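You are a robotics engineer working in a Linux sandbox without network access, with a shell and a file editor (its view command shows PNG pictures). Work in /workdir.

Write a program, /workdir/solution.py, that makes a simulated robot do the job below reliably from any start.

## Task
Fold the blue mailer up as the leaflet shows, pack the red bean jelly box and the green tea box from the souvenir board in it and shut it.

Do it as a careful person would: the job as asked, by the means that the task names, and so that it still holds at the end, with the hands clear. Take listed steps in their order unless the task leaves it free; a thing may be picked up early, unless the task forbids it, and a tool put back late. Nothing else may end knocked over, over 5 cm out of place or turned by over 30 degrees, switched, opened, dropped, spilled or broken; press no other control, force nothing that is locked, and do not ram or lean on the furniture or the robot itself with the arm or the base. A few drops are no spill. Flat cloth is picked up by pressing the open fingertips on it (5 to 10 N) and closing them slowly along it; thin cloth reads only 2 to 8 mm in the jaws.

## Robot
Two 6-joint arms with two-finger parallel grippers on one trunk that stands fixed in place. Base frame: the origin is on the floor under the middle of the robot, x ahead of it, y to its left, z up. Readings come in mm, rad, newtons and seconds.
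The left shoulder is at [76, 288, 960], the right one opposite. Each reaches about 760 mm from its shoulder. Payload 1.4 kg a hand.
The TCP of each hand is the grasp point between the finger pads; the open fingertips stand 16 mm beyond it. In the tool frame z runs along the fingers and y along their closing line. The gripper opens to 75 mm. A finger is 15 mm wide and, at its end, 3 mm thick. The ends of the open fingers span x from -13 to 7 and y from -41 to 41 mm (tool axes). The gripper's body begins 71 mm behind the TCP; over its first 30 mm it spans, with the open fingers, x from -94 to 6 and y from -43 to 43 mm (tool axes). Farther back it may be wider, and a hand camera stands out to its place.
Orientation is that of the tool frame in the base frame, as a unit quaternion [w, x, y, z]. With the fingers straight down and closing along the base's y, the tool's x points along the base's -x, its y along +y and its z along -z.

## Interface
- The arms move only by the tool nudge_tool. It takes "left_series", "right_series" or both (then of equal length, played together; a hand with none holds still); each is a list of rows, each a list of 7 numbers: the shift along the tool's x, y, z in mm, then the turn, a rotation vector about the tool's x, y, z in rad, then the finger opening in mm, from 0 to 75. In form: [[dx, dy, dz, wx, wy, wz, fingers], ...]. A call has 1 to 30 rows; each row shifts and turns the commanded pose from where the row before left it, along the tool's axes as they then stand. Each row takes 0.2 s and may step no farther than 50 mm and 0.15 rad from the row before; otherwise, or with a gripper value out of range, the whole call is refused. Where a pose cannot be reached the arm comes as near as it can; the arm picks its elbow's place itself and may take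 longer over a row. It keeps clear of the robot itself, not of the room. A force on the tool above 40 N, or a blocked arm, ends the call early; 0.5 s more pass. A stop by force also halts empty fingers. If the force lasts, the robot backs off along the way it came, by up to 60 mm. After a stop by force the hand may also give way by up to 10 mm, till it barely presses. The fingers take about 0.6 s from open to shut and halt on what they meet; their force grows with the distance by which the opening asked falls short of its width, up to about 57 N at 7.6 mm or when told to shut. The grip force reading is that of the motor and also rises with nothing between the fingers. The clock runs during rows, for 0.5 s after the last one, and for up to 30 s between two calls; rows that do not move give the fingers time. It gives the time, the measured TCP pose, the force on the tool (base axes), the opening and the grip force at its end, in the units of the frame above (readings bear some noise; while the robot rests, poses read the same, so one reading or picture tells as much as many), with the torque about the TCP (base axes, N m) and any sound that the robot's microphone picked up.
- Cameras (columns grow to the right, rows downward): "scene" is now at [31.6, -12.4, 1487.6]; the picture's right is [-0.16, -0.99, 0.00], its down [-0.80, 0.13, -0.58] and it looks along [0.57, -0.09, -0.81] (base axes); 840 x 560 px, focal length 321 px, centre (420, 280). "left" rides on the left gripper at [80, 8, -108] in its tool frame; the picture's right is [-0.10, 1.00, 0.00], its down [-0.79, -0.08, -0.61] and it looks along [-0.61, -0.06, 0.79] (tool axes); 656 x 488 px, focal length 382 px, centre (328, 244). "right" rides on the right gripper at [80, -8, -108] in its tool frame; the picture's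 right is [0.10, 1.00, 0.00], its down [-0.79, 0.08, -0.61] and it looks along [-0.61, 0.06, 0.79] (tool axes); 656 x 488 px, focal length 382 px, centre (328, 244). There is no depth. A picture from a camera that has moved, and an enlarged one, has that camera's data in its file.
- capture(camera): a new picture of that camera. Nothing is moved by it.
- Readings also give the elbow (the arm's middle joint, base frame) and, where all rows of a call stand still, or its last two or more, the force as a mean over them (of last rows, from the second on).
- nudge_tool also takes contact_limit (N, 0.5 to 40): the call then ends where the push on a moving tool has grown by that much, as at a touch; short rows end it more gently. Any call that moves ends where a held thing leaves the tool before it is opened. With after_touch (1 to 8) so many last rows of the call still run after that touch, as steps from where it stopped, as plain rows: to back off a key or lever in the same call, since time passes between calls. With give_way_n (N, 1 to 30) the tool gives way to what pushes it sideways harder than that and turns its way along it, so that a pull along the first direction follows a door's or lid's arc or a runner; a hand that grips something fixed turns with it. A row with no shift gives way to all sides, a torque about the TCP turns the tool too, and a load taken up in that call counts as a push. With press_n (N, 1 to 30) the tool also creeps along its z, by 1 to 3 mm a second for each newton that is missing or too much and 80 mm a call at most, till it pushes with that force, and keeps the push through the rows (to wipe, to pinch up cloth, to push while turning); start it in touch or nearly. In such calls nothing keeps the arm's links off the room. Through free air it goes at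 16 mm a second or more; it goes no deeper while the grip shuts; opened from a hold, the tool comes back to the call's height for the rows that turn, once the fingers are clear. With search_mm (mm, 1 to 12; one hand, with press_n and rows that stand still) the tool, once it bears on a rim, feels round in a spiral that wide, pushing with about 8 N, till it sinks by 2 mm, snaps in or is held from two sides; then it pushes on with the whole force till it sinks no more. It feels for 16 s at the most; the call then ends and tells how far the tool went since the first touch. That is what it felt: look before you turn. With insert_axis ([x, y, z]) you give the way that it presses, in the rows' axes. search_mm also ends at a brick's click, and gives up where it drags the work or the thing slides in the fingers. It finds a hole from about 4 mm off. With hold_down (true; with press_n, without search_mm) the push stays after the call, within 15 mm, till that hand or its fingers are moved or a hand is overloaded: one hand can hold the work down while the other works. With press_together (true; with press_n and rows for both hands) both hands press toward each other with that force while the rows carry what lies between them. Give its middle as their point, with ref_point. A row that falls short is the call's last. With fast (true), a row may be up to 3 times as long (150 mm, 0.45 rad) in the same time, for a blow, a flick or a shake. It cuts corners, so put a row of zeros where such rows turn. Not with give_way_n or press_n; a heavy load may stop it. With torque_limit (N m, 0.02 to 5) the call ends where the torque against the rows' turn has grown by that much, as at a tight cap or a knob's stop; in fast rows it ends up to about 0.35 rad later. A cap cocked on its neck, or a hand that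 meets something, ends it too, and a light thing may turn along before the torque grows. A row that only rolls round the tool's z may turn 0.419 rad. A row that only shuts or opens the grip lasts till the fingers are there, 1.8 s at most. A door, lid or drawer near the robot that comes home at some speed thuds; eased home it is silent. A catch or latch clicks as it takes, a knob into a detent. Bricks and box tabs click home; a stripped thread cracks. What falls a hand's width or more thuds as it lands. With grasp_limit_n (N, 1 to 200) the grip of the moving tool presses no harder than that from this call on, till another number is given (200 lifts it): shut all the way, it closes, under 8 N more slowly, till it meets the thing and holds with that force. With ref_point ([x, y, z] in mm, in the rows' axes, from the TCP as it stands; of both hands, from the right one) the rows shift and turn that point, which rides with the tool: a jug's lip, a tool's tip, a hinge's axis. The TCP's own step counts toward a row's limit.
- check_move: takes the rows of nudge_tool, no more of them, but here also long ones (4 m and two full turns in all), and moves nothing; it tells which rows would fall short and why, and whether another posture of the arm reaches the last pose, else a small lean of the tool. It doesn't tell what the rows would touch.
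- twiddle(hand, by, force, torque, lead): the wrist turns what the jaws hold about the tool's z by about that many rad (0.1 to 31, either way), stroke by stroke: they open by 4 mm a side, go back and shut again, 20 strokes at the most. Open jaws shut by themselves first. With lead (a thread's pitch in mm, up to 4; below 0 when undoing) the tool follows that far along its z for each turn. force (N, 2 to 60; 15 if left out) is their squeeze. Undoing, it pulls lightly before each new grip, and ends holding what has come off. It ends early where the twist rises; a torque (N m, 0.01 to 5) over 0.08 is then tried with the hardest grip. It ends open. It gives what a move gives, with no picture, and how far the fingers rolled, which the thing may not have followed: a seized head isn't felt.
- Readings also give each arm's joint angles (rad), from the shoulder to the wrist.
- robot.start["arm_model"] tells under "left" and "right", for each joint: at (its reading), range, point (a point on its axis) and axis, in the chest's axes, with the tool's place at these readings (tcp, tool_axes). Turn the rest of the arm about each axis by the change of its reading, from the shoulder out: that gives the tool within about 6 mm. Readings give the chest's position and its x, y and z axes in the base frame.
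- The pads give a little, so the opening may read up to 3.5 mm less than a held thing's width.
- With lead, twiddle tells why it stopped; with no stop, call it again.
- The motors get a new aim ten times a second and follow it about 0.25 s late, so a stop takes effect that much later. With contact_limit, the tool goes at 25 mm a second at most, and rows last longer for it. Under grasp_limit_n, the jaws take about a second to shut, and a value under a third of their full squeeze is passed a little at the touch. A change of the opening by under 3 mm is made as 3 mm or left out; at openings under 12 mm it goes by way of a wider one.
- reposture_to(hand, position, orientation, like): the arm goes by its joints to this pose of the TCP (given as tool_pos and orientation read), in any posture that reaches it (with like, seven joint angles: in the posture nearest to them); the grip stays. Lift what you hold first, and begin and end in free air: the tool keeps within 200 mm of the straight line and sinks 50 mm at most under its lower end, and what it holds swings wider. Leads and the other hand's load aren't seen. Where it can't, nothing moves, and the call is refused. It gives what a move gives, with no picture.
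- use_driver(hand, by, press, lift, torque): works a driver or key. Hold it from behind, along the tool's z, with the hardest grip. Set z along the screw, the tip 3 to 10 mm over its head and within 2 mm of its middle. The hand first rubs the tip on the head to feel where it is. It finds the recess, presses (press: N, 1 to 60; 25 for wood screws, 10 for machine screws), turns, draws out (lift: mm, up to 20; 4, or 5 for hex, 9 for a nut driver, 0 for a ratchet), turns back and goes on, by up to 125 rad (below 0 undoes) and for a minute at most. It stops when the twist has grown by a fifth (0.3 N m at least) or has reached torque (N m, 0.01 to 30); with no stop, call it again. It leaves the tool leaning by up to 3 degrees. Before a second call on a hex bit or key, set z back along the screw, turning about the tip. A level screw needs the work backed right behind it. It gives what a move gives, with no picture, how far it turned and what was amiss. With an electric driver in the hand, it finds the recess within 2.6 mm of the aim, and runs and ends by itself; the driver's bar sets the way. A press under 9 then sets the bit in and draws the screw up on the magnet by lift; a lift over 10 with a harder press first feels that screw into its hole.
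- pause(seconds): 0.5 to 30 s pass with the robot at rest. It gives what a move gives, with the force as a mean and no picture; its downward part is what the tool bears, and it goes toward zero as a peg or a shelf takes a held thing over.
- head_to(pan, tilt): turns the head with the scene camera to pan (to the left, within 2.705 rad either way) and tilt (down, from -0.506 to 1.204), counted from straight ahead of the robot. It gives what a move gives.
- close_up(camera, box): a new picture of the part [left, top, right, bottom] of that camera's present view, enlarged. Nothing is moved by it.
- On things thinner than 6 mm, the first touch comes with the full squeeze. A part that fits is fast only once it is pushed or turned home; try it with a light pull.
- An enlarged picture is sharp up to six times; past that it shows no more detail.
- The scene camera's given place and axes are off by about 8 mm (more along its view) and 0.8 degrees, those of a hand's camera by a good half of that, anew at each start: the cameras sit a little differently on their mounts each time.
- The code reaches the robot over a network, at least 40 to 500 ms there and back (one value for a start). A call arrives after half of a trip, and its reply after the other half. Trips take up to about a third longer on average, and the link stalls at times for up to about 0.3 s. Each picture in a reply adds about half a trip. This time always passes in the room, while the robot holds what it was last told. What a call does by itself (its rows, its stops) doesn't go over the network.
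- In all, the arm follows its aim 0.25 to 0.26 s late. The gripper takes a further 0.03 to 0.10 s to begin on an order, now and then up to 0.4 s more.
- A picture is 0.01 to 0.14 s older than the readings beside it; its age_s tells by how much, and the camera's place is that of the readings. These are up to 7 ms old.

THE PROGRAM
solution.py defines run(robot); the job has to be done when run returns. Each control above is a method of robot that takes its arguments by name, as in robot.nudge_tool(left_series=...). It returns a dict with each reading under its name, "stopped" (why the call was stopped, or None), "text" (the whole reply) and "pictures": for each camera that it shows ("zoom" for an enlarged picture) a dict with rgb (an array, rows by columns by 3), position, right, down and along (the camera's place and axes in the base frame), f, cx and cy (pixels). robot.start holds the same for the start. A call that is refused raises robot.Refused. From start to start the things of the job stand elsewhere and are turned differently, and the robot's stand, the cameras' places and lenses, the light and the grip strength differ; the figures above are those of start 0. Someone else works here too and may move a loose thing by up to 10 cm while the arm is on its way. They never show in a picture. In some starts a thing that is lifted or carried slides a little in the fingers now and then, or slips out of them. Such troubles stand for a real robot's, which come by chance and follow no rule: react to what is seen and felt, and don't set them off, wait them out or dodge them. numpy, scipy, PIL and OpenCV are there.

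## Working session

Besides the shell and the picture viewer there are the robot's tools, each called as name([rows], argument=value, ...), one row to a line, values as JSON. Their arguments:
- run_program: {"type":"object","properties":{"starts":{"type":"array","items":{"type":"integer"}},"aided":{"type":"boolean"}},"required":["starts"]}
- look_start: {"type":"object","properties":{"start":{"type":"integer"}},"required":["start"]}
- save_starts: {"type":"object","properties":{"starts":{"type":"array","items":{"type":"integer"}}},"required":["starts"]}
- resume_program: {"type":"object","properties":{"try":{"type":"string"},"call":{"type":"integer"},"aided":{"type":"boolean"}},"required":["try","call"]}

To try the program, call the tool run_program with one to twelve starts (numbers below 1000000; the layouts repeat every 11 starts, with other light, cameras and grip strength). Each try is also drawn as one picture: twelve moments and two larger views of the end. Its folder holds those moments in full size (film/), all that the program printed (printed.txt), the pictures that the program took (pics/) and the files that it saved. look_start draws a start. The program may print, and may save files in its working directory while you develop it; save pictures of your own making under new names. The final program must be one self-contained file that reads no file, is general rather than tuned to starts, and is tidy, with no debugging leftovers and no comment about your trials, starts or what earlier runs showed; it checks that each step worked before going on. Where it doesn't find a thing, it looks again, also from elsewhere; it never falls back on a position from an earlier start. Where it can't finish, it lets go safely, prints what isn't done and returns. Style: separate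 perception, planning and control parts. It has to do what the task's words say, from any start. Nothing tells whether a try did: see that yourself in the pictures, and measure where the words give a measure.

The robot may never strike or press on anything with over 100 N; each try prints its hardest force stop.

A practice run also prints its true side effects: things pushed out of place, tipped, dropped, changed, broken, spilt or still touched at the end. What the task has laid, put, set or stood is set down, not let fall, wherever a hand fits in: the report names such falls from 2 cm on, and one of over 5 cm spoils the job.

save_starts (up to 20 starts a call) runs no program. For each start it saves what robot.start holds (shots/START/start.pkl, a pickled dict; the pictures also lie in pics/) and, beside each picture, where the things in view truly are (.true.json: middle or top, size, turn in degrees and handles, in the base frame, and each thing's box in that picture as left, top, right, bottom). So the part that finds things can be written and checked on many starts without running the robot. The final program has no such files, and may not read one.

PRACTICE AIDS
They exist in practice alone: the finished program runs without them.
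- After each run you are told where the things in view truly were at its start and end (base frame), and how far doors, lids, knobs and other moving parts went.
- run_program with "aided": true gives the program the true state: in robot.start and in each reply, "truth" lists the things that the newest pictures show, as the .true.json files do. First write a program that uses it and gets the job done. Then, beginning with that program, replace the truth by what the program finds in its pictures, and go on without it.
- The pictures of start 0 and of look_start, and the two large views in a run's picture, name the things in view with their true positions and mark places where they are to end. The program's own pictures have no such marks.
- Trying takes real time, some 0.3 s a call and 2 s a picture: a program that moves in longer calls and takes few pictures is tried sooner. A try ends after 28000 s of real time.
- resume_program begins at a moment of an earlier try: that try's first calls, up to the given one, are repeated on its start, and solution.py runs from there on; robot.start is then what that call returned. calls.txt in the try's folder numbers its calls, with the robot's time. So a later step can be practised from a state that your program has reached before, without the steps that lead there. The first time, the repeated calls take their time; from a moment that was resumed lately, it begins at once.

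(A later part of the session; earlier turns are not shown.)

```bash
cd /workdir && sed -n 300,600p src/70_job.py
```

```text
        self.mark("drift %s" % self.mailer.frame.p)
        return hand, [aim._replace(pose=aim.pose.shifted(drift)) for aim in aims]

    def begin(self, route):
        hand, aims = self.hold_for(route)
        self.hands.reach(hand, aims[0], self.mailer)
        self.body.settle(hand)
        return hand, aims

    def end(self, hand, angles):
        self.mailer = mailer = self.mailer.bent(angles)
        self.hands.leave(hand, mailer)
        if self.parting:
            self.body.relax(OTHER[hand])
            self.body.move({OTHER[hand]: [Aim(grip=self.parting[0].grip), Aim(), *self.parting]}, step=10)
        self.hands.leave(OTHER[hand], mailer)

    def sweep_routes(self, m, name, to, rest):
        now, r = m.angles[name], LENGTH[name] - 10
        way, up = np.sign(to - now), np.sign(m.crease(name).R[2, 0])
        stops = [poke(m, name, -14 * up, now, radius, way * 14) for radius in (r + 25, r)]
        stops += [poke(m, name, up * np.interp(angle, (0, 90), (-13, -6)), angle, r, way * 5, way * strength(name) / r)
                  for angle in np.linspace(now + way * 8, to, 2 + int(abs(to - now) / 25))]
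        stops += [poke(m, name, 0, angle, r, way * under) for angle, under in (((to + rest) / 2, 8), (rest, 18))]
        return self.poke_routes(m, stops, [(-PANELS[name].outward[0] * x, 0, x / 100) for x in (0, 30, 60)], 15)

    def sweep(self, route, name, _, rest):
        """A fingertip sweeps an ear or a wing round, past the angle at which it is to rest."""
        body = self.body
        hand, aims = self.begin(route)
        for aim in aims[1:-2]:
            body.follow(hand, [aim], within=4)
            self.mark("s", hand, name)
        body.pause(8)
        body.move({hand: aims[-2:]}, step=10)
        self.end(hand, {name: rest})

    def raise_routes(self, m, side):
        outer, routes = "outer" + SUFFIX[side], []
        for y in (-35,):
            along = -y * side
            stops = [poke(m, outer, along, 16, radius, radius * math.tan(math.radians(16)) - 8) for radius in (150, 114)]
            stops += [poke(m, outer, along, angle, 120, 5, 1) for angle in (16, 35, 55, 75, 95)]
            stops += [poke(m, outer, along, angle, 120, under) for angle, under in ((75, 8), (52, 16))]
            routes += [self.with_front_held(m, self.room.route(arm, stops), stops, side, 22) for arm in self.body.arms.values()]
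        return routes

    def raise_side(self, route, side):
        """One hand tips the mailer up by its front wall, so that a fingertip of the other gets under a side wall to raise it."""
        m, body = self.mailer, self.body
        hand, aims = self.hold_for(route)
        self.hands.reach(hand, aims[0], self.mailer)
        body.settle(hand)
        down = body.drives[OTHER[hand]].pose
        body.move({OTHER[hand]: [Aim(push=NO_PUSH), Aim(down.shifted(m.frame.R @ [0, 4, 30]))]}, step=8)
        body.settle(OTHER[hand], 3)
        self.mark("lifted", hand, "outer" + SUFFIX[side], pic=True)
        body.follow(hand, aims[1:2])
        body.move({hand: aims[2:3], OTHER[hand]: [Aim(down), Aim(push=-Z * 8)]}, step=6)
        self.mark("under", hand, "outer" + SUFFIX[side])
        body.move({hand: aims[3:-2]}, step=12)
        self.mark("up", hand, "outer" + SUFFIX[side])
        body.pause(8)
        body.move({hand: aims[-2:]}, step=12)
        self.end(hand, {"outer" + SUFFIX[side]: 50})

    def side_routes(self, m, side):
        outer, top, inner = (part + SUFFIX[side] for part in ("outer", "top", "inner"))
        ways = Straddles(inner, (-25, -12, 0, 12, 25), range(-48, 49, 8))
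        now = [m.angles[name] for name in (outer, top, inner)]

        def stop(wall, strip, flap, radius, tool, grip, force=0, under=2):
            shape = m.bent({outer: wall, top: strip, "front": UPRIGHT})
            push = (shape.crease(inner).R @ turn(X, flap) @ Z if flap < 30 else -Z) * force
            return ways.stop(shape, radius, flap, tool - wall - strip, grip, push, grip / 2 + 1, under)

        curl, curls = now[1] + now[2], ROLL[:, 1] + ROLL[:, 2]
        if curl < 45:
            stops = [stop(*now, 52, 66, 0, under=under) for under in (30, 12)]
            stops += [stop(*row) for row in ROLL[ROLL[:, 0] + curls > sum(now) + 15]]
        else:
            radius, tool, grip = (np.interp(curl, curls, ROLL[:, k]) for k in (3, 4, 5))
            stops = [stop(wall, *now[1:], radius, tool - 0.8 * (90 - wall), min(grip + 6, 75), under=5) for wall in np.linspace(now[0], 90, 3)]
            stops.insert(0, stops[0]._replace(at=stops[0].at + Z * curl / 2.5))
            stops += [stop(*row) for row in ROLL[curls > curl + 10]]
        stops += [stop(90, 90, 90, radius, 90, 30, under=10) for radius in (56, -20)]
        routes = self.held_routes(stops, ways.cost / 4 + np.abs(ways.along) / 25)
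        if m.angles["outer" + SUFFIX[-side]] > 80:
            return [self.with_holder(m, route, stops, [(-side * x, y, 0) for x in (30, 55, 90) for y in (-25, 0)]) for route in routes]
        return [self.with_front_held(m, route, stops) for route in routes]

    def with_front_held(self, m, route, stops, side=0, lift=0):
        """Adds the other hand, holding the front wall upright and down, to a route."""
        if not math.isfinite(route.cost):
            return route
        ways = Straddles("front", (-side * 25, -side * 45) if side else (-65, -45, -25, 25, 45, 65), range(-60, 61, 10))
        now = m.angles["front"]
        points = swept(stops).points
        card = Card(points[m.frame.local(points)[:, 1] > -50], {})
        holds = ways.astride(m, 35, now, 85) + [ways.stop(m, 35, UPRIGHT, 85, 0),
                                                ways.stop(m, 35, UPRIGHT, UPRIGHT, 0, -Z * 12 * (not lift))._replace(card=card)]
        holds += ways.astride(m, 35, max(now, 55), 85)[::-1]
        hold = self.room.held_route(self.body.arms[OTHER[route.hand]], holds, ways.cost / 8 + np.abs(ways.along) / 20,
                                    arm_solid(self.body.arms[route.hand], route.aims))
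        return route._replace(cost=route.cost + hold.cost, hold=hold.aims)

    def roll_side(self, route, side):
        """Rolls a raised side wall over the ears and squeezes its tabs home."""
        body = self.body
        hand, aims = self.begin(route)
        body.clicked = False
        for aim in aims[1:-2]:
            body.follow(hand, [aim], within=4)
            self.mark("r", hand, "inner" + SUFFIX[side])
        low = aims[-2].pose.shifted(-Z * 7)
        for attempt in range(3):
            if attempt:
                body.relax(hand)
                body.move({hand: [Aim(grip=30), aims[-3]._replace(push=-Z * 4 * attempt)]}, wait=1, grasp_limit_n=200)
            body.move({hand: [Aim(low, 10, -Z * 4), Aim(grip=0)]}, step=8, wait=2)
            self.mark("sq", hand, "inner" + SUFFIX[side])
            if not body.clicked and body.opening(hand) < 11:
                body.move({hand: [Aim(), Aim(), Aim(push=-Z * 20)]}, wait=5, grasp_limit_n=7)
                self.mark("top", hand, "inner" + SUFFIX[side])
            if body.clicked:
                break
        if body.clicked or self.mailer.angles["outer" + SUFFIX[side]] > ROLLED:
            self.latched.add(side)
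        body.relax(hand)
        body.move({hand: [Aim(grip=30), aims[-2], aims[-1]]}, step=15, grasp_limit_n=200)
        self.end(hand, {part + SUFFIX[side]: 90 for part in ("outer", "top", "inner")} | {"front": UPRIGHT})

    def wing_routes(self, m, name, to, rest):
        now, r = m.angles[name], LENGTH[name] - 10
        low = -16 * np.sign(m.crease(name).R[2, 0])
        stops = [poke(m, name, low, now, radius, 14) for radius in (r + 25, r)]
        stops += [poke(m, name, low, angle, r, 5, 1.8) for angle in np.linspace(now + 8, to, 2 + int((to - now) / 25))]
        stops += [poke(m, name, low, angle, r, under) for angle, under in ((0.8 * to, 8), (rest, 18))]
        return [self.with_front_held(m, self.room.route(arm, stops), stops) for arm in self.body.arms.values()]

    def pack_routes(self, m, good, berth):
        along, lean, skew, tilt, flip, end = np.array(list(product((-12, 0, 12), range(-48, 49, 6), range(-20, 21, 10), (-8, 0, 8), SIDES, SIDES))).T
        axes = turns(X, tilt) @ turns(Z, skew) @ turns(Y, lean + 180) @ turns(Z, 90 + 90 * flip)
        corner = TIP - np.outer(np.sign(axes[:, 2, 0].round(3)), X) * FINGER_EDGE - np.outer(np.abs(tilt) / 3, -Z)
        there = m.frame.R @ turns(Z, 90 * end)
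        width = good.size[1]

        def stop(foot, R, height, grip):
            return Stop(foot + along[:, None] * R[..., 0] + Z * (5 + height), R @ axes, m.card(), grip, NO_PUSH, corner)

        stops = [stop(good.frame.p, good.frame.R, height, grip) for height, grip in ((45, 75), (0, 75), (30, width))]
        stops += [stop(m.frame(berth), there, height, width + wider) for height, wider in ((90, 0), (30, 0), (0, 0), (0, 9), (80, 9))]
        cost = (lean / 30) ** 2 + np.abs(along) / 10 + (skew / 10) ** 2 + np.abs(tilt) / 4
        return [Room(self.room.table).held_route(arm, stops, cost) for arm in self.body.arms.values()]

    def pack(self, route, good, _):
        """Takes a box gently by its sides and sets it down in the mailer, or back where it was if it can't get there."""
        m, body = self.mailer, self.body
        _, hand, aims, _ = route
        self.hands.travel(hand, aims[0].pose, 75, m)
        body.settle(hand)
        self.mark("above", hand)
        if np.linalg.norm(good.frame.p - self.doubted) > 5 and not self.eyes.is_under_hand(hand, good):
            self.doubted = good.frame.p
            raise Trouble("the box is not where it was seen")
        body.follow(hand, aims[1:2], within=2)
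        body.move({hand: [Aim(grip=max(good.size[1:]) + 14)]})
        body.move({hand: [Aim(grip=0)]}, wait=9, grasp_limit_n=6)
        self.mark("gripped", hand)
        try:
            self.check_held(hand, good)
            body.move({hand: [Aim(aims[2].pose), Aim(aims[2].pose.shifted(Z * 30))]}, step=12)
            self.check_held(hand, good)
            self.hands.travel(hand, aims[3].pose, 0, m)
            body.settle(hand)
            self.mark("carried", hand)
            self.check_held(hand, good)
            body.follow(hand, [Aim(aims[4].pose)], within=2)
            self.mark("over", hand)
            self.check_held(hand, good)
        except Trouble:
            if body.opening(hand) > 12:
                self.hands.travel(hand, aims[2].pose, 0, m)
                self.set_down(hand, aims[1].pose)
            raise
        self.set_down(hand, aims[5].pose)
        self.hands.leave(hand, m)

    def check_held(self, hand, good):
        if not 12 < self.body.opening(hand) < max(good.size[1:]) + 10:
            raise Trouble("the box is not in the fingers as it should be")

    def set_down(self, hand, pose):
        body = self.body
        body.move({hand: [Aim(pose), Aim(push=-Z * 3)]}, step=6)
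        self.mark("down", hand)
        body.move({hand: [Aim(pose, min(75, body.opening(hand) + 10), NO_PUSH), Aim(), Aim(), Aim(pose.shifted(Z * 80))]}, step=10, grasp_limit_n=200)
        self.mark("off", hand)

    def with_rim_held(self, m, stops, cost, side):
        return [self.with_holder(m, route, stops, [(side * 90, y, abs(y) / 20) for y in (20, 0, -20)], 13)
                for route in self.held_routes(stops, cost)]

    def bend_routes(self, m):
        lid, tuck, routes = m.angles["lid"], m.angles["tuck"], []
        for side, tool in ((side, tool) for side in SIDES for tool in (55, 42)):
            ways = Straddles("tuck", (side * 10, side * 30), range(-45, 46, 15))
            stops = ways.astride(m, 38, tuck, tuck)
            stops += [ways.stop(m.bent({"lid": a}), 38, b, b, 0) for a, b in [*np.linspace((lid, tuck), (tool - 103, 103), 4), (tool - 56, 56)]]
            for ahead, bend, force, under in ((0, 58, 0, 4), (13, 70, 3, 2), (19, 85, 4, 2), (24, 100, 4, 2), (28, 112, 4, 2), (15, 66, 0, 10)):
                shape = m.bent({"lid": tool - 58 + ahead, "tuck": bend})
                stops.append(ways.stop(shape, 38, bend, 58 - ahead, 28, shape.panels["tuck"].R[:, 2] * force, -14, under))
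            stops += [stops[-1]._replace(at=stops[-1].at + Z * 30)]
            routes += self.with_rim_held(m, stops, ways.cost / 4 + (55 - tool) / 8, side)
        return routes

    def bend_tuck(self, route):
        """The jaws turn the tuck flap as far as the wrist allows, then open and push its edge on round."""
        body = self.body
        hand, aims = self.hold_for(route)
        self.take(hand, aims)
        body.move({hand: aims[3:6]}, step=15)
        self.mark("bent", hand, "tuck")
        body.pause(6)
        body.move({hand: aims[6:8]}, step=15, wait=1)
        self.mark("open", hand, "tuck")
        for aim in aims[8:12]:
            body.move({hand: [aim]}, step=8)
            self.mark("v", hand, "tuck")
        body.settle(hand, 3, 2)
        body.pause(4)
        body.move({hand: aims[12:]}, step=10)
        self.end(hand, {"lid": 14, "tuck": 65})

    def tuck_routes(self, m):
        lid, tuck, routes = m.angles["lid"], m.angles["tuck"], []
        for side, least in ((side, least) for side in SIDES for least in (-20, -8)):
            ways = Straddles("tuck", (side * 20, side * 40), range(-45, 46, 15))

            def stop(lid, tuck, slack, force=0, under=2, radius=35):
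                shape = m.bent({"lid": lid, "tuck": tuck})
                _, y, z = turn(X, tuck) @ Y * radius + Y * 36
                grip = min(75, math.hypot(y, z) + slack)
                return ways.stop(shape, radius, tuck, max(least - lid, math.degrees(math.atan2(z, y)) - 90), grip, shape.panels["tuck"].R[:, 2] * force, grip / 2, under)

            first = stop(lid, tuck, 16, 0, 6)
            stops = [first._replace(at=first.at + Z * 25), first]
            stops += [stop(a, b, 8, 3) for a, b in np.linspace((lid, tuck), (45, 112), 4)[1:]]
            stops += [stop(57, 112, 6, 3), stop(68, 110, 6, 3), stop(74, 108, 6, 3, radius=30), stop(71, 104, 14, radius=30)]
            stops += [stops[-1]._replace(at=stops[-1].at + Z * 35)]
            routes += self.with_rim_held(m, stops, ways.cost / 2 + (20 + least) / 10, side)
        return routes

    def tuck_in(self, route):
        """The jaws, astride the lid's front edge, squeeze the tuck flap in and lead it down behind the front wall."""
        body = self.body
        hand, aims = self.begin(route)
        for aim in aims[1:-2]:
            body.follow(hand, [aim], within=2.5)
            self.mark("s", hand, "tuck")
        self.mark("in", hand, "tuck", pic=True)
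        body.pause(5)
        body.move({hand: aims[-2:]}, step=8)
        self.end(hand, {"lid": 68, "tuck": 104})

    def shut_routes(self, m):
        stops = [poke(m, "lid", 0, m.angles["lid"], 90, under) for under in (25, 10)]
        stops += [poke(m.bent({"tuck": 90}), "lid", 0, 90, 90, under) for under in (5, 30)]
        return [self.room.route(arm, stops) for arm in self.body.arms.values()]

    def shut(self, route):
        """Presses the lid home."""
        body = self.body
        _, hand, aims, _ = route
        self.hands.reach(hand, aims[0], self.mailer)
        body.settle(hand)
        body.move({hand: [aims[1], aims[2]._replace(push=-Z * 4), Aim(push=-Z * 12)]}, step=6, wait=3)
        self.mark("home", hand, "lid", pic=True)
        body.pause(8)
        body.move({hand: [Aim(push=NO_PUSH), aims[3]]}, step=8)
        self.mailer = self.mailer.bent({"lid": 90, "tuck": 90})
        self.hands.leave(hand, self.mailer)
```

```bash
cd /workdir && cat src/80_steps.py dev/aid.py dev/tail.py dev/e42.py dev/mk.sh
```

```text
# ---------------------------------------------------------------------------
# The job: look, and do the first thing that is not yet as the leaflet shows
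# ---------------------------------------------------------------------------
# Stations: where before the robot (x, y, turn) both arms get at the mailer best.
FACING, BROADSIDE, ASLANT = (420, 130, -28), (410, 100, -89), (405, 120, -62)
DETOURS = np.array(list(product(range(-45, 106, 15), range(-150, 201, 25), range(-28, 29, 7))))
DETOUR_SCALE = np.array([50, 90, 14])
BERTH = 29                  # how far from the mailer's middle each box is to lie
TRIES = 7

Step = namedtuple("Step", "what station planner skill arguments", defaults=((),))


def get_ready(eyes, hands):
    """Finds the blank, calibrates the arms and the scene camera on it, and maps the table."""
    for hand in HANDS:
        hands.park(hand, Mailer(Frame()))
    for _ in range(3):
        seen = eyes.find_blank()
        before = eyes.view_of_blank(seen)
        hands.room = Room(seen.frame.p[2])
        hands.room.things = balls(map_table(eyes.whole, seen)[1] + Z * 25, 20)
        blank = survey(eyes, hands, seen, np.array([8, 8, 8, 1]))
        after = eyes.view_of_blank(seen)
        if before and after and np.abs(before.local(seen.frame.local(seen.card().points)) - after.local(seen.frame.local(seen.card().points))).max() < 4:
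            eyes.align(blank.frame @ before.towards(after, 0.5))
            outline, rims = map_table(eyes.scene_picture(), blank)
            hands.room = Room(blank.frame.p[2], outline)
            hands.room.things = balls(rims + Z * 8, 0)
            return Job(eyes, hands, blank)
    raise Trouble("the flat mailer did not lie still")


class Job(Skills):
    def __init__(self, eyes, hands, mailer):
        super().__init__(eyes, hands, mailer)
        self.seen = mailer
        self.loose = dict.fromkeys(GOODS)
        self.packed = {}                    # each packed box's corners in the mailer's frame
        self.slides = Counter()

    def look(self):
        for _ in range(3):
            with suppress(Trouble):
                self.clear()
                break
            self.let_go()
        self.mailer = self.seen = self.eyes.find_mailer(self.mailer, self.seen)
        self.latched = {side for side in self.latched if self.mailer.angles["outer" + SUFFIX[side]] > ROLLED}
        if len(self.latched) == 2:
            self.look_for_goods()

    def look_for_goods(self):
        m, eyes = self.mailer, self.eyes
        table = np.c_[self.room.outline, np.full(len(self.room.outline), self.room.table)]
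        for name, last in list(self.loose.items()):
            screened = last and sample(eyes.whole.mask(m.outlines()), eyes.whole.project(last.corners())).mean() > 100
            if screened and not self.tries["pack the " + name]:
                continue
            good = self.loose[name] = eyes.find_good(name, [m.frame.p, last.frame.p] if last else [], table, m)
            if good and inside(PANELS["floor"].outline, m.frame.local([good.frame.p]))[0]:
                self.packed[name] = m.frame.local(self.loose.pop(name).corners())

    def handle_step(self):
        """Raises one more flap by which the mailer can be slid."""
        m = self.mailer

        def cost(name):
            if name in m.handles() or m.crease(name).R[2, 2] < 0.99:
                return math.inf
            return cheapest(self.prise_routes(m, name)).cost + HANDLES[name] + 4 * self.tries["raise the flap " + name]

        name = min(HANDLES, key=cost)
        return Step("raise the flap " + name, None, self.prise_routes, self.prise, (name,))

    def wall_step(self):
        a = self.mailer.angles
        if not self.mailer.handles():
            return self.handle_step()
        for name in ("front", "tuck")[:1 + (a["back"] < 40)]:
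            if a[name] <= RAISED and (name == "front" or a["back"] < 8):
                return Step("raise the flap " + name, FACING, self.prise_routes, self.prise, (name,))
        if a["back"] < 40:
            return Step("lift the lid", FACING, self.lift_routes, self.lift_lid)
        for wall, least, planner, skill in (("front", 64, self.front_routes, self.fold_front), ("back", 71, self.back_routes, self.fold_back)):
            if a[wall] < least and max(a[wall[0] + "earL"], a[wall[0] + "earR"]) < 30:
                return Step("fold up the %s wall" % wall, FACING, planner, skill)
            if a[wall] < least - 4:
                return Step("set the %s wall upright" % wall, BROADSIDE, self.true_routes, self.true_up, (wall,))

    def side_step(self, sides):
        a = self.mailer.angles
        for name in (ear + SUFFIX[side] for ear in ("bear", "fear") for side in sides if a["outer" + SUFFIX[side]] < 30):
            if a[name] < 68:
                return Step("fold in the ear " + name, BROADSIDE, self.sweep_routes, self.sweep, (name, 143, 87))
        side = sides[0]
        wing = "wing" + SUFFIX[side]
        if a[wing] > 24:
            return Step("bend back the lid's " + wing, BROADSIDE, self.sweep_routes, self.sweep, (wing, -25, 12))
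        if a["outer" + SUFFIX[side]] < 30:
            return Step("raise the side wall " + SUFFIX[side], BROADSIDE, self.raise_routes, self.raise_side, (side,))
        roll = Step("roll the side wall " + SUFFIX[side], BROADSIDE, self.side_routes, self.roll_side, (side,))
        upright = Step("set the back wall upright", BROADSIDE, self.true_routes, self.true_up, ("back",))
        return upright if len(sides) == 2 and a["back"] < 86 and self.tries[upright.what] < self.tries[roll.what] + 3 else roll

    def berth(self, good):
        """Where in the mailer a box is to lie: beside the other one, or on it if that leaves no room."""
        if not self.packed:
            def cost(x):
                return sum(min(50, cheapest(self.pack_routes(self.mailer, box, (x if box is good else -x, 4, CARD))).cost)
                           for box in self.loose.values() if box)

            return min(BERTH, -BERTH, key=cost), 4, CARD
        (other,) = self.packed.values()
        side = -np.sign(other[:, 0].mean())
        x = max(BERTH, (side * other[:, 0]).max() + good.size[1] / 2 + 10)
        return (side * x, 4, CARD) if x + good.size[1] / 2 < 70 else (other[:, 0].mean(), 4, other[:, 2].max())

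    def pack_step(self):
        for name, good in self.loose.items():
            if not good:
                raise Trouble("the %s was not found" % name)
            return Step("pack the " + name, ASLANT, self.pack_routes, self.pack, (good, self.berth(good)))

    def lid_step(self):
        m = self.mailer
        a = m.angles
        _, y, z = m.frame.local(m.around("tuck", 0, LENGTH["tuck"], a["tuck"]))
        if y > -56 and z < 66:
            return Step("shut the lid", None, self.shut_routes, self.shut) if a["lid"] < 87 or not self.tries["shut the lid"] else None
        for name in ("wingL", "wingR"):
            if a[name] < 86 and a["lid"] < 20:
                return Step("fold in the lid's " + name, ASLANT, self.wing_routes, self.sweep, (name, 162, 98))
        if a["tuck"] < 52:
            return Step("bend the tuck flap", ASLANT, self.bend_routes, self.bend_tuck)
        return Step("tuck the lid in", ASLANT, self.tuck_routes, self.tuck_in)

    def next_step(self):
        sides = [side for side in (-1, 1) if side not in self.latched]
        return (len(sides) == 2 and self.wall_step()) or (sides and self.side_step(sides)) or self.pack_step() or self.lid_step()

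    def awkwardness(self, frame, card, spare):
        """A cost for the mailer's standing over the table's edge or close to other things."""
        overhang = max(0, spare - 5 - self.room.support(frame(OUTLINES["floor"])))
        return (overhang / 8) ** 2 + (max(0, 1.5 * spare - self.room.clearance(frame(card))) / 8) ** 2

    def better_place(self, step, cost):
        """A frame near the step's station at which it costs clearly less, or None."""
        card = self.mailer.frame.local(self.mailer.card().points)
        detours = DETOURS / DETOUR_SCALE
        costs, weighed = (detours ** 2).sum(1), np.zeros(len(detours), bool)
        best, place, planned = cost - 2, None, 0
        while costs.min() + 4 < min(best, 40) and planned < (12 if place else 30):
            k = np.argmin(costs)
            x, y, yaw = step.station + DETOURS[k]
            frame = Frame([x, y, self.room.table], turn(Z, yaw))
            if not weighed[k]:
                costs[k], weighed[k] = costs[k] + self.awkwardness(frame, card, 22), True
                continue
            total = costs[k] + cheapest(step.planner(self.mailer.moved(frame), *step.arguments)).cost
            if total < best:
                best, place = total, frame
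            costs[np.linalg.norm(detours - detours[k], axis=1) < 0.55], planned = np.inf, planned + 1
        return place

    def attempt(self, step):
        """Does a step, or first slides the mailer to where the arms can do it."""
        m = self.mailer
        route = cheapest(step.planner(m, *step.arguments))
        cost = route.cost + self.awkwardness(m.frame, m.frame.local(m.card().points), 0)
        self.mark("STEP %s: %s %.1f %.1f" % (step.what, route.hand, route.cost, cost))
        if step.station and cost > 8 + 2 * self.slides[step.what] and self.slides[step.what] < TRIES:
            place = self.better_place(step, cost + 6 - 3 * self.slides[step.what])
            if place:
                self.slides[step.what] += 1
                if not self.slide(place):
                    self.attempt(self.handle_step())
                return
        self.tries[step.what] += 1
        if not math.isfinite(route.cost):
            raise Trouble("no way was found to " + step.what)
        step.skill(route, *step.arguments)

    def work(self):
        self.look_for_goods()
        self.look()
        while step := self.next_step():
            if self.tries[step.what] >= TRIES:
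                raise Trouble("could not " + step.what)
            try:
                self.attempt(step)
            except Trouble as trouble:
                print("Trying to %s: %s" % (step.what, trouble))
                self.let_go()
            self.look()

    def undone(self):
        parts = ["the mailer is not folded up"] * (len(self.latched) < 2) + ["the %s is not packed" % name for name in self.loose]
        return ", ".join(parts + ["the lid is not shut"])


def run(robot):
    body, job = Body(robot), None
    eyes, hands = Eyes(body), Hands(body, Room(USUAL_TABLE + 60))
    try:
        job = get_ready(eyes, hands)
        job.work()
        print("The mailer is folded up, packed and shut.")
    except (Trouble, robot.Refused) as trouble:
        job = job or Job(eyes, hands, Mailer(Frame()))
        job.let_go()
        with suppress(Trouble):
            job.clear()
        print("Gave up (%s): %s." % (trouble, job.undone()))


# ---- dev helpers
import pickle, sys, os, types, time, glob, traceback
np.set_printoptions(precision=1, suppress=True, linewidth=200)
TRUTH={}; FRESH=[]; DEV=dict(G=Frame(),cap=2600,marks=True,hist=[],t0=time.time()); LAST={}
SHORT={'front wall':'front','back wall':'back','lid':'lid','tuck flap':'tuck'}
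for w,s in (('left','L'),('right','R')):
    SHORT.update({w+' front ear':'fear'+s,w+' back ear':'bear'+s,w+' outer wall':'outer'+s,w+' wall top':'top'+s,w+' inner wall':'inner'+s,w+' lid wing':'wing'+s})
_print=print
def log(*a):
    with open('log.txt','a') as f: _print(*a,file=f)
def print(*a): log('PRINT',*a); DEV['hist'].append('!' if a[0].startswith('Trying') else a[0][:90])
class Halt(BaseException): pass
class Counted:
    def __init__(s,robot,n=0): s._r=robot; s.n=n; s.start=robot.start; s.Refused=robot.Refused; s.see(robot.start)
    def see(s,r):
        if r.get('truth'):
            FRESH[:]=[t['name'].replace('blue mailer ','') for t in r['truth']]
            for n,t in zip(FRESH,r['truth']): TRUTH[n]=t
        s.t=max([s.__dict__.get('t',0)]+[v for k,v in r.items() if k.startswith('time') and isinstance(v,float)])
        if s.n==2: log({k:str(v)[:30] for k,v in r.items() if 'left' not in k and 'right' not in k})
    def __getattr__(s,k):
        f=getattr(s._r,k)
        def g(**kw):
            s.n+=1; r=f(**kw); s.see(r)
            if r.get('heard'): log('  SOUND',s.n,r['heard'])
            if r.get('stopped'): log('  STOP',s.n,str(r['stopped'])[:90])
            return r
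        return g
def which_start(): return int(os.getcwd().rsplit('start',1)[1].split('_')[0])
def yaw_of(F): return math.degrees(math.atan2(F.R[1,0],F.R[0,0]))
def truth_mailer():
    t=TRUTH['blue mailer']; M=Frame(np.array(t['centre'])-[0,0,1.5],turn(Z,t['yaw']))
    A=[(SHORT[n],TRUTH[n]) for n in FRESH if n in SHORT and PANELS[SHORT[n]].parent=='floor']
    if len(A)>1:
        a=np.array([PANELS[n].hinge for n,_ in A]+[(0,0)]); w=np.array([p['pivot'][:2] for _,p in A]+[t['centre'][:2]])
        za=(a-a.mean(0))@[1,1j]; zw=(w-w.mean(0))@[1,1j]; R=turn(Z,np.degrees(np.angle((zw*za.conj()).sum())))
        M=Frame([*(w.mean(0)-R[:2,:2]@a.mean(0)),M.p[2]],R)
    return Mailer(DEV['G']@M,{SHORT[n]:TRUTH[n]['now'] for n in TRUTH if n in SHORT})
def true_good(n):
    t=TRUTH[n]; return Good(n,DEV['G']@Frame(np.array(t['centre'])-Z*t['size'][2]/2,turn(Z,t['yaw'])),t['size'])
def state(tag):
    t=TRUTH['blue mailer']; now={SHORT[n]:TRUTH[n]['now'] for n in FRESH if n in SHORT}
    now.update(x=t['centre'][0],y=t['centre'][1],yaw=t['yaw'],tilt=t.get('tilt',0))
    for n in GOODS:
        if n in TRUTH: now.update({n[0]+k:v for k,v in zip('xyzwt',[*TRUTH[n]['centre'],TRUTH[n]['yaw'],TRUTH[n].get('tilt',0)])})
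    ch={k:v for k,v in now.items() if abs(v-LAST.get(k,0))>1.4}; LAST.update(ch)
    log(tag,' '.join(f"{k}={v:.0f}" for k,v in sorted(ch.items())))
def _mark(self,tag,hand=None,name=None,pic=False):
    b=self.body; r=b.robot
    if tag.startswith('STEP'):
        log(tag,f'#{r.n} t={r.t:.0f}'); w=tag[5:].split(':')[0].split(); DEV['hist'].append(w[0][:4]+'-'+(w[-1] if w[-1] not in('wall','box','flap','in','upright') else w[2][:5])); return
    if not DEV['marks'] or not TRUTH or not hand: return log(' ',tag)
    r.capture(camera=hand); seen=set(FRESH)
    if pic: self.eyes.close_up(self.mailer.frame([0,0,60]),170)
    elif name and not any(SHORT.get(n)==name for n in seen): r.capture(camera='scene')
    FRESH[:]=seen|set(FRESH)
    state(f"  {tag} #{r.n} {self.mailer.frame.local(b.pose(hand)(TIP)).round().astype(int)} g{b.opening(hand):.0f}/{b.reply[hand+'_grasp_force']:.0f}")
Skills.mark=_mark
_slide=Skills.slide
def _s(self,goal):
    log(f'  SLIDE {goal.p[:2]} {yaw_of(goal):.0f}'); DEV['hist'][-1]='~'; return _slide(self,goal)
Skills.slide=_s
_pinit=Picture.__init__
def _pi(self,shot): _pinit(self,shot); DEV['pic']=(self,shot['rgb'])
Picture.__init__=_pi
def packed():
    pic,raw=DEV['pic']; return dict(p=pic.camera.p,R=pic.camera.R,f=pic.f,centre=pic.centre,hidden=cv2.imencode('.png',pic.hidden)[1],png=cv2.imencode('.png',raw)[1])
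def flat(m): return (m.frame.p.copy(),m.frame.R,dict(m.angles))
def keep(kind,job,**more):
    n=job.body.robot.n
    pickle.dump(dict(pic=packed(),n=n,true=flat(truth_mailer()) if TRUTH else None,seen=flat(job.mailer),fresh=[SHORT.get(x,x) for x in FRESH],latched=set(job.latched),
        goods={g:(true_good(g).frame.p,true_good(g).frame.R,true_good(g).size) for g in GOODS if g in TRUTH},last=DEV['hist'][-1:],outline=job.room.outline)|more,open(f'{kind}_{n:04d}.pkl','wb'))
def wrap(cls,name,after):
    f=getattr(cls,name)
    def g(self,*a): r=f(self,*a); after(self,r,*a); return r
    setattr(cls,name,g)
SAW={}
def _vm(self,r,likely,frame):
    m,share=r; keep('look',DEV['job'],guess=flat(likely[0].moved(frame)),seen=flat(m))
    now=dict(m.angles,x=m.frame.p[0],y=m.frame.p[1],yaw=yaw_of(m.frame)); ch={k:v for k,v in now.items() if abs(v-SAW.get(k,0))>2.5}; SAW.update(ch); err=''
    if TRUTH:
        T=truth_mailer(); e=np.r_[T.frame.local(m.frame.p)[:2],np.degrees(to_rotvec(m.frame.R@T.frame.R.T)[2]),[m.angles[n]-T.angles[n] for n in NAMES[1:]]]
        err=' '.join(f"{n}{v:+.0f}" for n,v in zip(['x','y','yaw']+NAMES[1:],e) if abs(v)>{'x':2.5,'y':2.5,'yaw':1,'top':15,'inn':15}.get(n[:3],6) and (n in('x','y','yaw') or n in [SHORT.get(x) for x in FRESH]))
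    log(f'SAW #{self.body.robot.n} {share:.2f}',' '.join(f"{k}={v:.0f}" for k,v in sorted(ch.items())),'ERR '*bool(err)+err)
wrap(Eyes,'view_of_mailer',_vm)
def _fg(self,g,name,*a):
    keep('goods',DEV['job']); log('GOOD',name[:3],g and (g.frame.p[:2],round(yaw_of(g.frame)),g.size),'err',g and name in TRUTH and g.frame.p-true_good(name).frame.p)
wrap(Eyes,'find_good',_fg)
def _uh(self,r,hand,g): keep('under',DEV['job'],good=(g.name,g.frame.p,g.frame.R,g.size),ok=r)
wrap(Eyes,'is_under_hand',_uh)
wrap(Job,'look',lambda self,r:checkpoint(self))
def _mod():
    m=types.ModuleType(__name__); m.__dict__.update(globals()); sys.modules['<run_path>']=m
def checkpoint(job):
    _mod(); r=job.body.robot; job.body.robot=None; job.body.reply={k:v for k,v in job.body.reply.items() if k!='pictures'}; rgb=job.eyes.whole.rgb; job.eyes.whole.rgb=None
    pickle.dump((job,TRUTH,DEV['G']),open(f'ck_{r.n}.pkl','wb')); job.body.robot=r; job.eyes.whole.rgb=rgb
    if r.t>DEV['cap']: raise Halt
def resume(robot,run,n):
    _mod(); job,T,DEV['G']=pickle.load(open(glob.glob(f'/workdir/runs/{run}*/ck_{n}.pkl')[0],'rb')); job.body.robot=Counted(robot,n); DEV['job']=job
    if robot.start.get('truth'): TRUTH.update(T|TRUTH)
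    return job
_ready=get_ready
def get_ready(eyes,hands):
    M=truth_mailer().frame if TRUTH else None
    job=DEV['job']=_ready(eyes,hands)
    if M:
        M2=truth_mailer().frame; DEV['G']=job.mailer.frame@M2.inverse(); log('READY',job.mailer.frame.p-M2.p,M2.p-M.p,round(yaw_of(DEV['G']),2),eyes.body.robot.t)
    return job
_main=run
def run(robot): _main(Counted(robot))

_run=run
def run(robot):
    try: _run(robot); _print('DONE',end=' ')
    except BaseException as e:
        _print('EXC',repr(e)[:200],[(f.name,f.lineno) for f in traceback.extract_tb(e.__traceback__)][2:])
    _print(' '.join(DEV['hist']),f'cpu {time.process_time():.0f} wall {time.time()-DEV["t0"]:.0f}')
TRIES=5
#!/bin/bash
cd /workdir; cat src/[1-8]*.py dev/aid.py "$@" dev/tail.py > solution.py; python -m py_compile solution.py
```

```bash
cd /workdir && cat src/44_*.py src/65_*.py
```

```text
def _cut_map():
    image = np.full((430, 470), 255, np.uint8)
    for k, panel in enumerate(PANELS.values()):
        cv2.fillPoly(image, [np.round(panel.outline - CUT_CORNER).astype(np.int32)], k)
    return image


CUT_CORNER = np.array([-235, -130])
CUT_MAP = _cut_map()
COVER = {name: np.array(list(product(range(-60, 61, 10), range(*span, 10), [0]))) for name, span in (("lid", (135, 220)), ("tuck", (240, 280)))}
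TUCKED = 57               # from this angle of the lid on, its tuck flap reaches behind the front wall
ROLLED = 78               # a side wall that is not rolled over the ears springs back to less than this
Borders = namedtuple("Borders", "panel points world uv normals lengths ends inner")       # `ends`: the blue ends there, else only the shade changes


def held(angles):
    """The angles at which rolled side walls hold the creases round them."""
    fixed = {}
    for s in SUFFIX.values():
        if angles["outer" + s] > ROLLED:
            fixed |= {"outer" + s: 90, "top" + s: 83, "inner" + s: 96, "fear" + s: 90, "bear" + s: 90, "front": 88.5, "back": 89}
            if angles["lid"] > 25 and angles["wing" + s] > 60:
                fixed["wing" + s] = 98
    if fixed and angles["lid"] > TUCKED and angles["tuck"] > 80:
        fixed["tuck"] = np.interp(angles["lid"], (TUCKED, 72, 91), (105, 101, 88))
    return fixed


def plausible(frame, angles):
    """The nearest shape that the card can have."""
    angles = angles | {"lid": min(angles["lid"], 91), "tuck": min(angles["tuck"], 80)} | held(angles)
    slope = {"floor": 0}
    for name in NAMES[1:]:
        angles[name] = max(angles[name], -slope[PANELS[name].parent])
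        slope[name] = slope[PANELS[name].parent] + angles[name]
    return Mailer(frame, angles)


def loose(mailer):
    """The creases that no rolled wall holds."""
    return [name for name in NAMES[1:] if name not in held(mailer.angles)]


def reshaped(mailer, change, names=()):
    """The mailer shifted, turned and with these creases bent by so much more."""
    frame = Frame(mailer.frame.p + (*change[:2], 0), turn(Z, change[2]) @ mailer.frame.R)
    return plausible(frame, mailer.angles | {name: mailer.angles[name] + by for name, by in zip(names, change[3:])})


def stacked(mailer):
    return np.array([frame.p for frame in mailer.panels.values()]), np.array([frame.R for frame in mailer.panels.values()])


class MailerFit:
    """Fits the mailer's place and creases to its silhouette, its cut edges and the changes of shade in a picture."""

    WIDTH = 5.0             # a millimetre of border counts as much as so many square millimetres of silhouette

    def __init__(self, picture, likely):
        self.picture, self.likely = picture, likely
        self.scale = picture.f / picture.camera.local(likely[0].frame.p)[2]
        red, _, blue = picture.rgb.transpose(2, 0, 1)
        bluish = picture.rgb[blueness(picture.rgb) >= min(0.05, blueness(picture.rgb).max())]
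        card = np.clip((blue - red - (np.median(blueness(bluish)) - 0.13) * (blue + red)) / (0.08 * (blue + red) + 6), -1, 1)
        card = np.maximum(card, -1.5 * picture.rgb.max(2) / np.percentile(bluish[:, 2], 80)) * (picture.hidden == 0)
        self.probe = max(2.0, 1.6 * self.scale)
        clear = ~grown(card < -0.6, round(2 * self.probe))
        self.maps = cv2.GaussianBlur(np.dstack([card, np.log(blue + 15), clear]), (0, 0), 0.45 * self.probe)
        self.coarse = cv2.resize(card, None, fx=0.5, fy=0.5, interpolation=cv2.INTER_AREA)

    def _first_hits(self, eyes, axes, uv):
        """Which panel each pixel shows (-1 for none), and how far away."""
        picture = self.picture
        rays = (axes.transpose(0, 2, 1) @ picture.camera.R @ np.c_[(uv - picture.centre) / picture.f, np.ones(len(uv))].T).astype(np.float32)
        depth = -eyes[:, 2:].astype(np.float32) / (rays[:, 2] + 1e-9)
        x, y = ((eyes[:, k:k + 1] - CUT_CORNER[k]).astype(np.float32) + rays[:, k] * depth for k in (0, 1))
        hit = cv2.remap(CUT_MAP, x, y, cv2.INTER_NEAREST, borderMode=cv2.BORDER_REPLICATE) == np.arange(len(NAMES))[:, None]
        depth = np.where(hit, depth, np.inf)
        return np.where(hit.any(0), depth.argmin(0), -1), depth.min(0)

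    def borders(self, mailer, edges):
        """The visible edges of the card's faces."""
        picture = self.picture
        origins, axes = stacked(mailer)
        eyes = np.einsum("ki,kij->kj", picture.camera.p - origins, axes)
        panel = edges[:, 0].astype(int)
        sight = eyes[panel] - np.c_[edges[:, 1:3], np.zeros(len(edges))]
        cut = (edges[:, 5] == 0) & ((sight[:, :2] * edges[:, 3:5]).sum(1) > 0.4 * np.linalg.norm(sight, axis=1))
        face = np.sign(np.r_[sight[:, 2], -sight[cut, 2]])
        edges, panel, cut = (np.concatenate([a, a[cut]]) for a in (edges, panel, cut))
        points = np.c_[edges[:, 1:3], face * CARD / 2]
        world = origins[panel] + np.einsum("nij,nj->ni", axes[panel], points)
        uv = picture.project(world)
        along = picture.project(world + axes[panel, :, 1] * edges[:, 3:4] - axes[panel, :, 0] * edges[:, 4:5]) - uv
        lengths = np.linalg.norm(along, axis=1) + 1e-9
        normals = along[:, ::-1] * [-1, 1] * (face / lengths)[:, None]
        probes = np.vstack([uv + normals * self.probe * 1.5 * k for k in (-1, 0, 1)])
        (within, on, beyond), (_, depth, _) = (a.reshape(3, -1) for a in self._first_hits(eyes, axes, probes))
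        ends = cut | (beyond < 0)
        rolled = [NAMES.index(name) for name in held(mailer.angles) if "ear" in name]
        shaded = (len(rolled) == 4) & ((panel == NAMES.index("tuck")) | (panel == NAMES.index("lid")) & (edges[:, 3] != 0))
        good = ((on == panel) | (depth > picture.camera.local(world)[:, 2] - 5)) & (within >= 0) & (ends | shaded) & picture.shows(uv)
        good &= ~np.isin(panel, rolled)
        return Borders(panel[good], points[good], world[good], uv[good], normals[good], lengths[good] / self.scale, ends[good], beyond[good] >= 0)

    def evidence(self, borders, offsets):
        """How clearly (up to 1) the picture shows each border so many pixels beyond its place."""
        lines = borders.uv[:, None] + borders.normals[:, None] * offsets[:, None]
        a, b = (sample(self.maps, lines + borders.normals[:, None] * self.probe * k) for k in (-1, 1))
        shade = np.tanh(np.abs(a[..., 1] - b[..., 1]) / 0.12) * a[..., 2] * b[..., 2]
        return np.where(borders.ends[:, None], (a[..., 0] - b[..., 0]) / 2, shade)

    def score(self, mailer):
        mask = np.zeros(self.coarse.shape, np.uint8)
        outlines = [frame(OUTLINES[name] + Z * math.copysign(CARD / 2, frame.local(self.picture.camera.p)[2])) for name, frame in mailer.panels.items()]
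        corners = np.vstack(outlines)
        for polygon in np.split((self.picture.project(corners) * 4 - 2).astype(np.int32), np.cumsum([len(o) for o in outlines])[:-1]):
            cv2.fillPoly(mask, [polygon], 1, shift=3)
        total = cv2.mean(self.coarse, mask)[0] * cv2.countNonZero(mask) * (2 / self.scale) ** 2
        borders = self.borders(mailer, EDGES[::2])
        total += 10 * self.WIDTH * (borders.lengths * borders.inner * np.where(borders.ends, 1, 0.8)) @ (self.evidence(borders, np.zeros(1))[:, 0] - 0.3)
        if mailer.angles["lid"] > 45:
            cover = np.vstack([mailer.panels[name](points) for name, points in COVER.items()])
            uv = self.picture.project(cover[cover[:, 2] > mailer.frame.p[2] + 63])
            total += 50 * (sample(self.maps, uv)[:, 0] - 1) @ self.picture.shows(uv)
        surprise = np.min([[abs(mailer.angles[name] - other.angles[name]) for name in NAMES[1:]] for other in self.likely], 0)
        return total - 25 * np.log1p((surprise / 4) ** 2).sum()

    def placed(self, mailer):
        """Searches the neighbourhood for the place at which most of the low ends of the blue are found."""
        borders = self.borders(mailer, EDGES)
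        world, normals, lengths = (a[borders.ends][::2] for a in (borders.world, borders.normals * self.probe * 1.5, borders.lengths))
        if not len(world):
            return mailer
        weights = lengths * np.exp((mailer.frame.p[2] - world[:, 2]) / 70)
        shifts = np.array(list(product(np.arange(-42, 43, 2), repeat=2)))
        best, change = -np.inf, None
        for yaw in np.arange(-7, 8):
            points = Frame().turned(turn(Z, yaw), mailer.frame.p)(world)
            uv = self.picture.project(points)
            uv = uv + np.tensordot(shifts, [self.picture.project(points + way) - uv for way in (X, Y)], 1)
            scores = (sample(self.maps[..., 0], uv - normals) - sample(self.maps[..., 0], uv + normals)) @ weights
            if scores.max() > best:
                best, change = scores.max(), (*shifts[scores.argmax()], yaw)
        return reshaped(mailer, change)

    def creased(self, mailer):
        for name in NAMES[1:]:
            if name.startswith("outer") or name in loose(mailer) and not name.startswith("top"):
                names = (name, PANELS[name].parent)[:1 + name.startswith("inner")]
                step, most = (1.5, 93) if name == "lid" else (3, 125)
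                angles = np.arange(-30 + mailer.angles[name] % step, most, step)
                mailer = max([mailer] + [plausible(mailer.frame, mailer.angles | dict.fromkeys(names, a)) for a in angles], key=self.score)
        return mailer

    def refined(self, mailer):
        """Also tells what share of the blue's ends lies where it should."""
        names = [name for name in loose(mailer) if abs(mailer.angles[name]) > 1]
        start, change, share = mailer, np.zeros(len(names) + 3), 0
        for reach in self.probe * np.array([4, 2.5, 1.5, 1.5]):
            borders = self.borders(mailer, EDGES)
            if borders.ends.sum() < 20:
                break
            offsets = np.linspace(-reach, reach, 25)
            evidence = self.evidence(borders, offsets)
            best = np.argmax(evidence - 0.1 * (offsets / reach) ** 2, 1)
            found = np.clip(evidence.max(1) - 0.2, 0, 0.5) * (np.abs(offsets[best]) < reach)
            weights = np.sqrt(found * borders.lengths * np.where(borders.ends, 1, 0.2))
            targets = borders.uv + borders.normals * offsets[best, None]
            share = np.average((found > 0.1) & (np.abs(offsets[best]) < self.probe), weights=borders.lengths * borders.ends)

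            def misfit(change):
                origins, axes = stacked(reshaped(start, change, names))
                uv = self.picture.project(origins[borders.panel] + np.einsum("nij,nj->ni", axes[borders.panel], borders.points))
                r = ((uv - targets) * borders.normals).sum(1) * 3 / reach
                return np.r_[weights * r / (1 + r ** 2) ** 0.25, change / 3]

            change = gauss_newton(misfit, change, 2)
            mailer = reshaped(start, change, names)
        return mailer, share

    def best(self):
        mailer = max((self.refined(self.creased(self.placed(other)))[0] for other in self.likely), key=self.score)
        return self.refined(self.creased(self.placed(mailer)))


USUAL_TABLE = 740.0
GLOBE = np.array([unit(v) for v in product((-1, 0, 1), repeat=3) if any(v)])


class Eyes:
    """Takes pictures, each with its camera where it truly stands and the robot's own parts masked."""

    def __init__(self, body):
        self.body = body
        self.askew = Frame()                # the scene camera's true frame in its given one
        self.head = self.home = tuple(body.reply["head pan, tilt"])
        self.whole = None

    def _scene(self, shot):
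        picture = Picture(shot)
        picture.camera = picture.camera @ self.askew
        for hand, arm in self.body.arms.items():
            pose = self.body.pose(hand)
            links = [centre + GLOBE * 55 for centre in arm.postures(pose.p[None], pose.R[None])[2][0]]
            picture.hide(links + [arm.foot + GLOBE * 90] + [pose(hull) for hull in hand_hulls(self.body.opening(hand))], 6)
        return picture

    def scene_picture(self):
        self.whole = self._scene(self.body.note(self.body.robot.capture(camera="scene"))["pictures"]["scene"])
        return self.whole

    def look_round(self):
        """Scene pictures with the head as usual, then turned other ways."""
        for head in (self.home, (0.3, 1.0), (-0.3, 1.0), (0.7, 0.9), (-0.7, 0.9)):
            if head != self.head:
                self.head = head
                self.body.note(self.body.robot.head_to(pan=head[0], tilt=head[1]))
                self.body.pause(1)
            yield self.scene_picture()

    def close_up(self, points, margin):
        """The part of the scene camera's view that holds these points, enlarged."""
        size = np.array(self.whole.hidden.shape[::-1])
        uv = self.whole.project((np.reshape(points, (-1, 1, 3)) + GLOBE * margin).reshape(-1, 3))
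        half = size * np.clip((np.ptp(uv, axis=0) / size).max(), 1 / 6, 1) / 2
        middle = np.clip((uv.min(0) + uv.max(0)) / 2, half, size - half)
        box = [int(v) for v in (*(middle - half), *(middle + half))]
        return self._scene(self.body.note(self.body.robot.close_up(camera="scene", box=box))["pictures"]["zoom"])

    def view_of_blank(self, blank):
        """The scene camera's frame in the flat blank's, or None where the blank isn't about there."""
        picture = self.close_up(np.vstack(blank.outlines()), 45)
        camera, _, share = register_blank(picture, blank.frame.inverse() @ picture.camera, (25, 18, 12, 8, 5, 3, 3), np.array([30.0, 15]))
        return camera if share > 0.6 else None

    def find_blank(self):
        for whole in self.look_round():
            frame = spot_mailer(whole, Mailer(Frame([400, 0, USUAL_TABLE])), range(0, 360, 3))
            camera = frame and self.view_of_blank(Mailer(frame))
            if camera:
                self.home = self.head
                level = axes_from(Z, x=(self.whole.camera.R @ camera.R.T)[:, 0])
                return Mailer(placed(self.whole.camera.p, level, camera.p))
        raise Trouble("the flat mailer was not found")

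    def view_of_mailer(self, likely, frame):
        """The mailer as it stands near a frame, and what share of its outline was found."""
        likely = [mailer.moved(frame) for mailer in likely]
        mailer, share = MailerFit(self.close_up(np.vstack([mailer.card().points[::9] for mailer in likely]), 50), likely).best()
        return mailer, share if np.linalg.norm(mailer.frame.p - frame.p) < 45 else 0

    def find_mailer(self, meant, before):
        """The mailer as it stands after a step, which may or may not have done what it was meant to."""
        likely = [meant, before][:1 + (meant.angles != before.angles)]
        for whole in self.look_round():
            views = [self.view_of_mailer(likely, meant.frame)]
            for mailer in (meant, before):
                frame = views[-1][1] < 0.6 and spot_mailer(whole, mailer, range(-60, 61, 3))
                if frame:
                    views.append(self.view_of_mailer(likely, frame))
            mailer, share = max(views, key=lambda view: view[1])
            if share > 0.45:
                return mailer
        raise Trouble("the mailer was lost from sight")

    def view_of_good(self, name, spot, reach, table, mailer):
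        """The box within reach of a spot, or None."""
        for _, near in patches(self.close_up(spot, reach), name, table):
            picture = self.close_up(near, 70)
            for hull, middle in patches(picture, name, table):
                picture.hide(mailer.screens(picture.camera.p, middle), 6)
                under = CARD if inside(PANELS["floor"].outline, mailer.frame.local([middle]))[0] else BOARD
                good, misfit = fit_good(picture, name, hull, np.r_[middle[:2], table[0, 2] + under])
                if misfit < 2:
                    return good

    def find_good(self, name, likely, table, mailer):
        """Looks for a box at some likely spots, and then all over the table."""
        spots = np.array(list(product((400, 640), (-130, 130, -390, 390, -650, 650), table[:1, 2])))
        for whole in self.look_round():
            for spot, reach in [(spot, 110) for spot in likely] + [(spot, 170) for spot in spots]:
                good = whole.holds(whole.project(spot)) and self.view_of_good(name, spot, reach, table, mailer)
                if good:
                    return good

    def align(self, camera):
        """Takes note of where the scene camera truly is."""
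        self.askew = self.askew @ self.whole.camera.inverse() @ camera
        self.whole.camera = camera

    def hand_picture(self, hand):
        body = self.body
        picture = Picture(body.note(body.robot.capture(camera=hand))["pictures"][hand])
        w, x, y, z = body.reply[hand + "_orientation"]
        read = Frame(body.reply[hand + "_tool_pos"], Rotation.from_quat([x, y, z, w]).as_matrix())
        picture.mount = read.inverse() @ picture.camera
        picture.camera = body.arms[hand].true_camera(body.joints(hand), body.give(hand), picture.mount)
        picture.hide([body.pose(hand)(hull) for hull in hand_hulls(body.opening(hand))[:9]], 10)
        return picture

    def is_under_hand(self, hand, good):
        """Whether the hand's camera shows a box where it was seen before."""
        picture = self.hand_picture(hand)
        expected = (picture.mask([good.corners()]) > 0) & (picture.hidden == 0)
        near, around = (tinted(picture, good.name, good.corners(margin)) for margin in (11, 35))
        filled = cv2.contourArea(cv2.convexHull(np.argwhere(near))) if near.any() else 0
        return filled >= 0.5 * expected.sum() and (around & ~near).sum() <= 0.15 * near.sum()


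def survey_poses(arm, room, mailer, solid, count=10):
    """Postures, as unlike as can be, in which a hand's camera sees the flat blank."""
    rng = np.random.default_rng(1)
    R = ANY_AXES[rng.integers(len(ANY_AXES), size=40000)]
    p = mailer.frame(rng.uniform([-220, -150, 70], [220, 170, 180], (len(R), 3)))
    eye, gaze = p + R @ [80, 0, -108], R @ [-0.35, 0, 0.93]
    seen = mailer.frame.local(eye + gaze * (room.table - eye[:, 2:]) / np.minimum(gaze[:, 2:], -0.01))
    good = (gaze[:, 2] < -0.5) & (np.abs(seen[:, 0]) < 120) & (np.abs(seen[:, 1] - 20) < 90)
    q, cost = room.strain(arm, p[good], R[good], 75, mailer.card(), solid, 45)
    q = q[(cost < 1.5) & (q[:, 2] < 2.45)]
    if len(q) < count:
        raise Trouble("the %s hand cannot look at the mailer" % arm.hand)
    chosen = [q[np.argmin(np.linalg.norm(q[:, 4:], axis=1))]]
    while len(chosen) < count:
        chosen.append(q[np.argmax(np.linalg.norm((q[:, None] - chosen) * [2, 2, 2, 1, 1, 0.6], axis=2).min(1))])
    tour = [chosen.pop(0)]
    while chosen:
        tour.append(chosen.pop(int(np.argmin(np.abs(np.array(chosen) - tour[-1]).max(1)))))
    return [arm.true_pose(q) for q in tour]


def survey(eyes, hands, mailer, spread):
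    """Calibrates both arms on the flat blank; returns the blank as the arms find it."""
    body, guess, sightings = eyes.body, mailer.frame, []
    for hand in sorted(HANDS, key=lambda hand: np.linalg.norm(body.arms[hand].foot - guess.p)):
        for pose in survey_poses(body.arms[hand], hands.room, mailer, hands.solid(hand)):
            if body.arms[hand].solve(pose)[1] < 0.07:
                continue
            hands.travel(hand, pose, 75, mailer)
            picture = eyes.hand_picture(hand)
            camera, information, share = register_blank(picture, mailer.frame.inverse() @ picture.camera,
                                                        (50, 40, 30, 20, 12, 8, 5, 3, 3), np.array([8.0, 15]))
            if share > 0.5:
                sightings.append(Sighting(hand, body.joints(hand), body.give(hand), picture.mount, camera, information))
                mailer = Mailer(calibrate(body.arms, sightings, guess, spread))
        if sum(sighting.hand == hand for sighting in sightings) < 4:
            raise Trouble("the %s hand's camera did not find the mailer" % hand)
        hands.park(hand, mailer)
    return mailer
```

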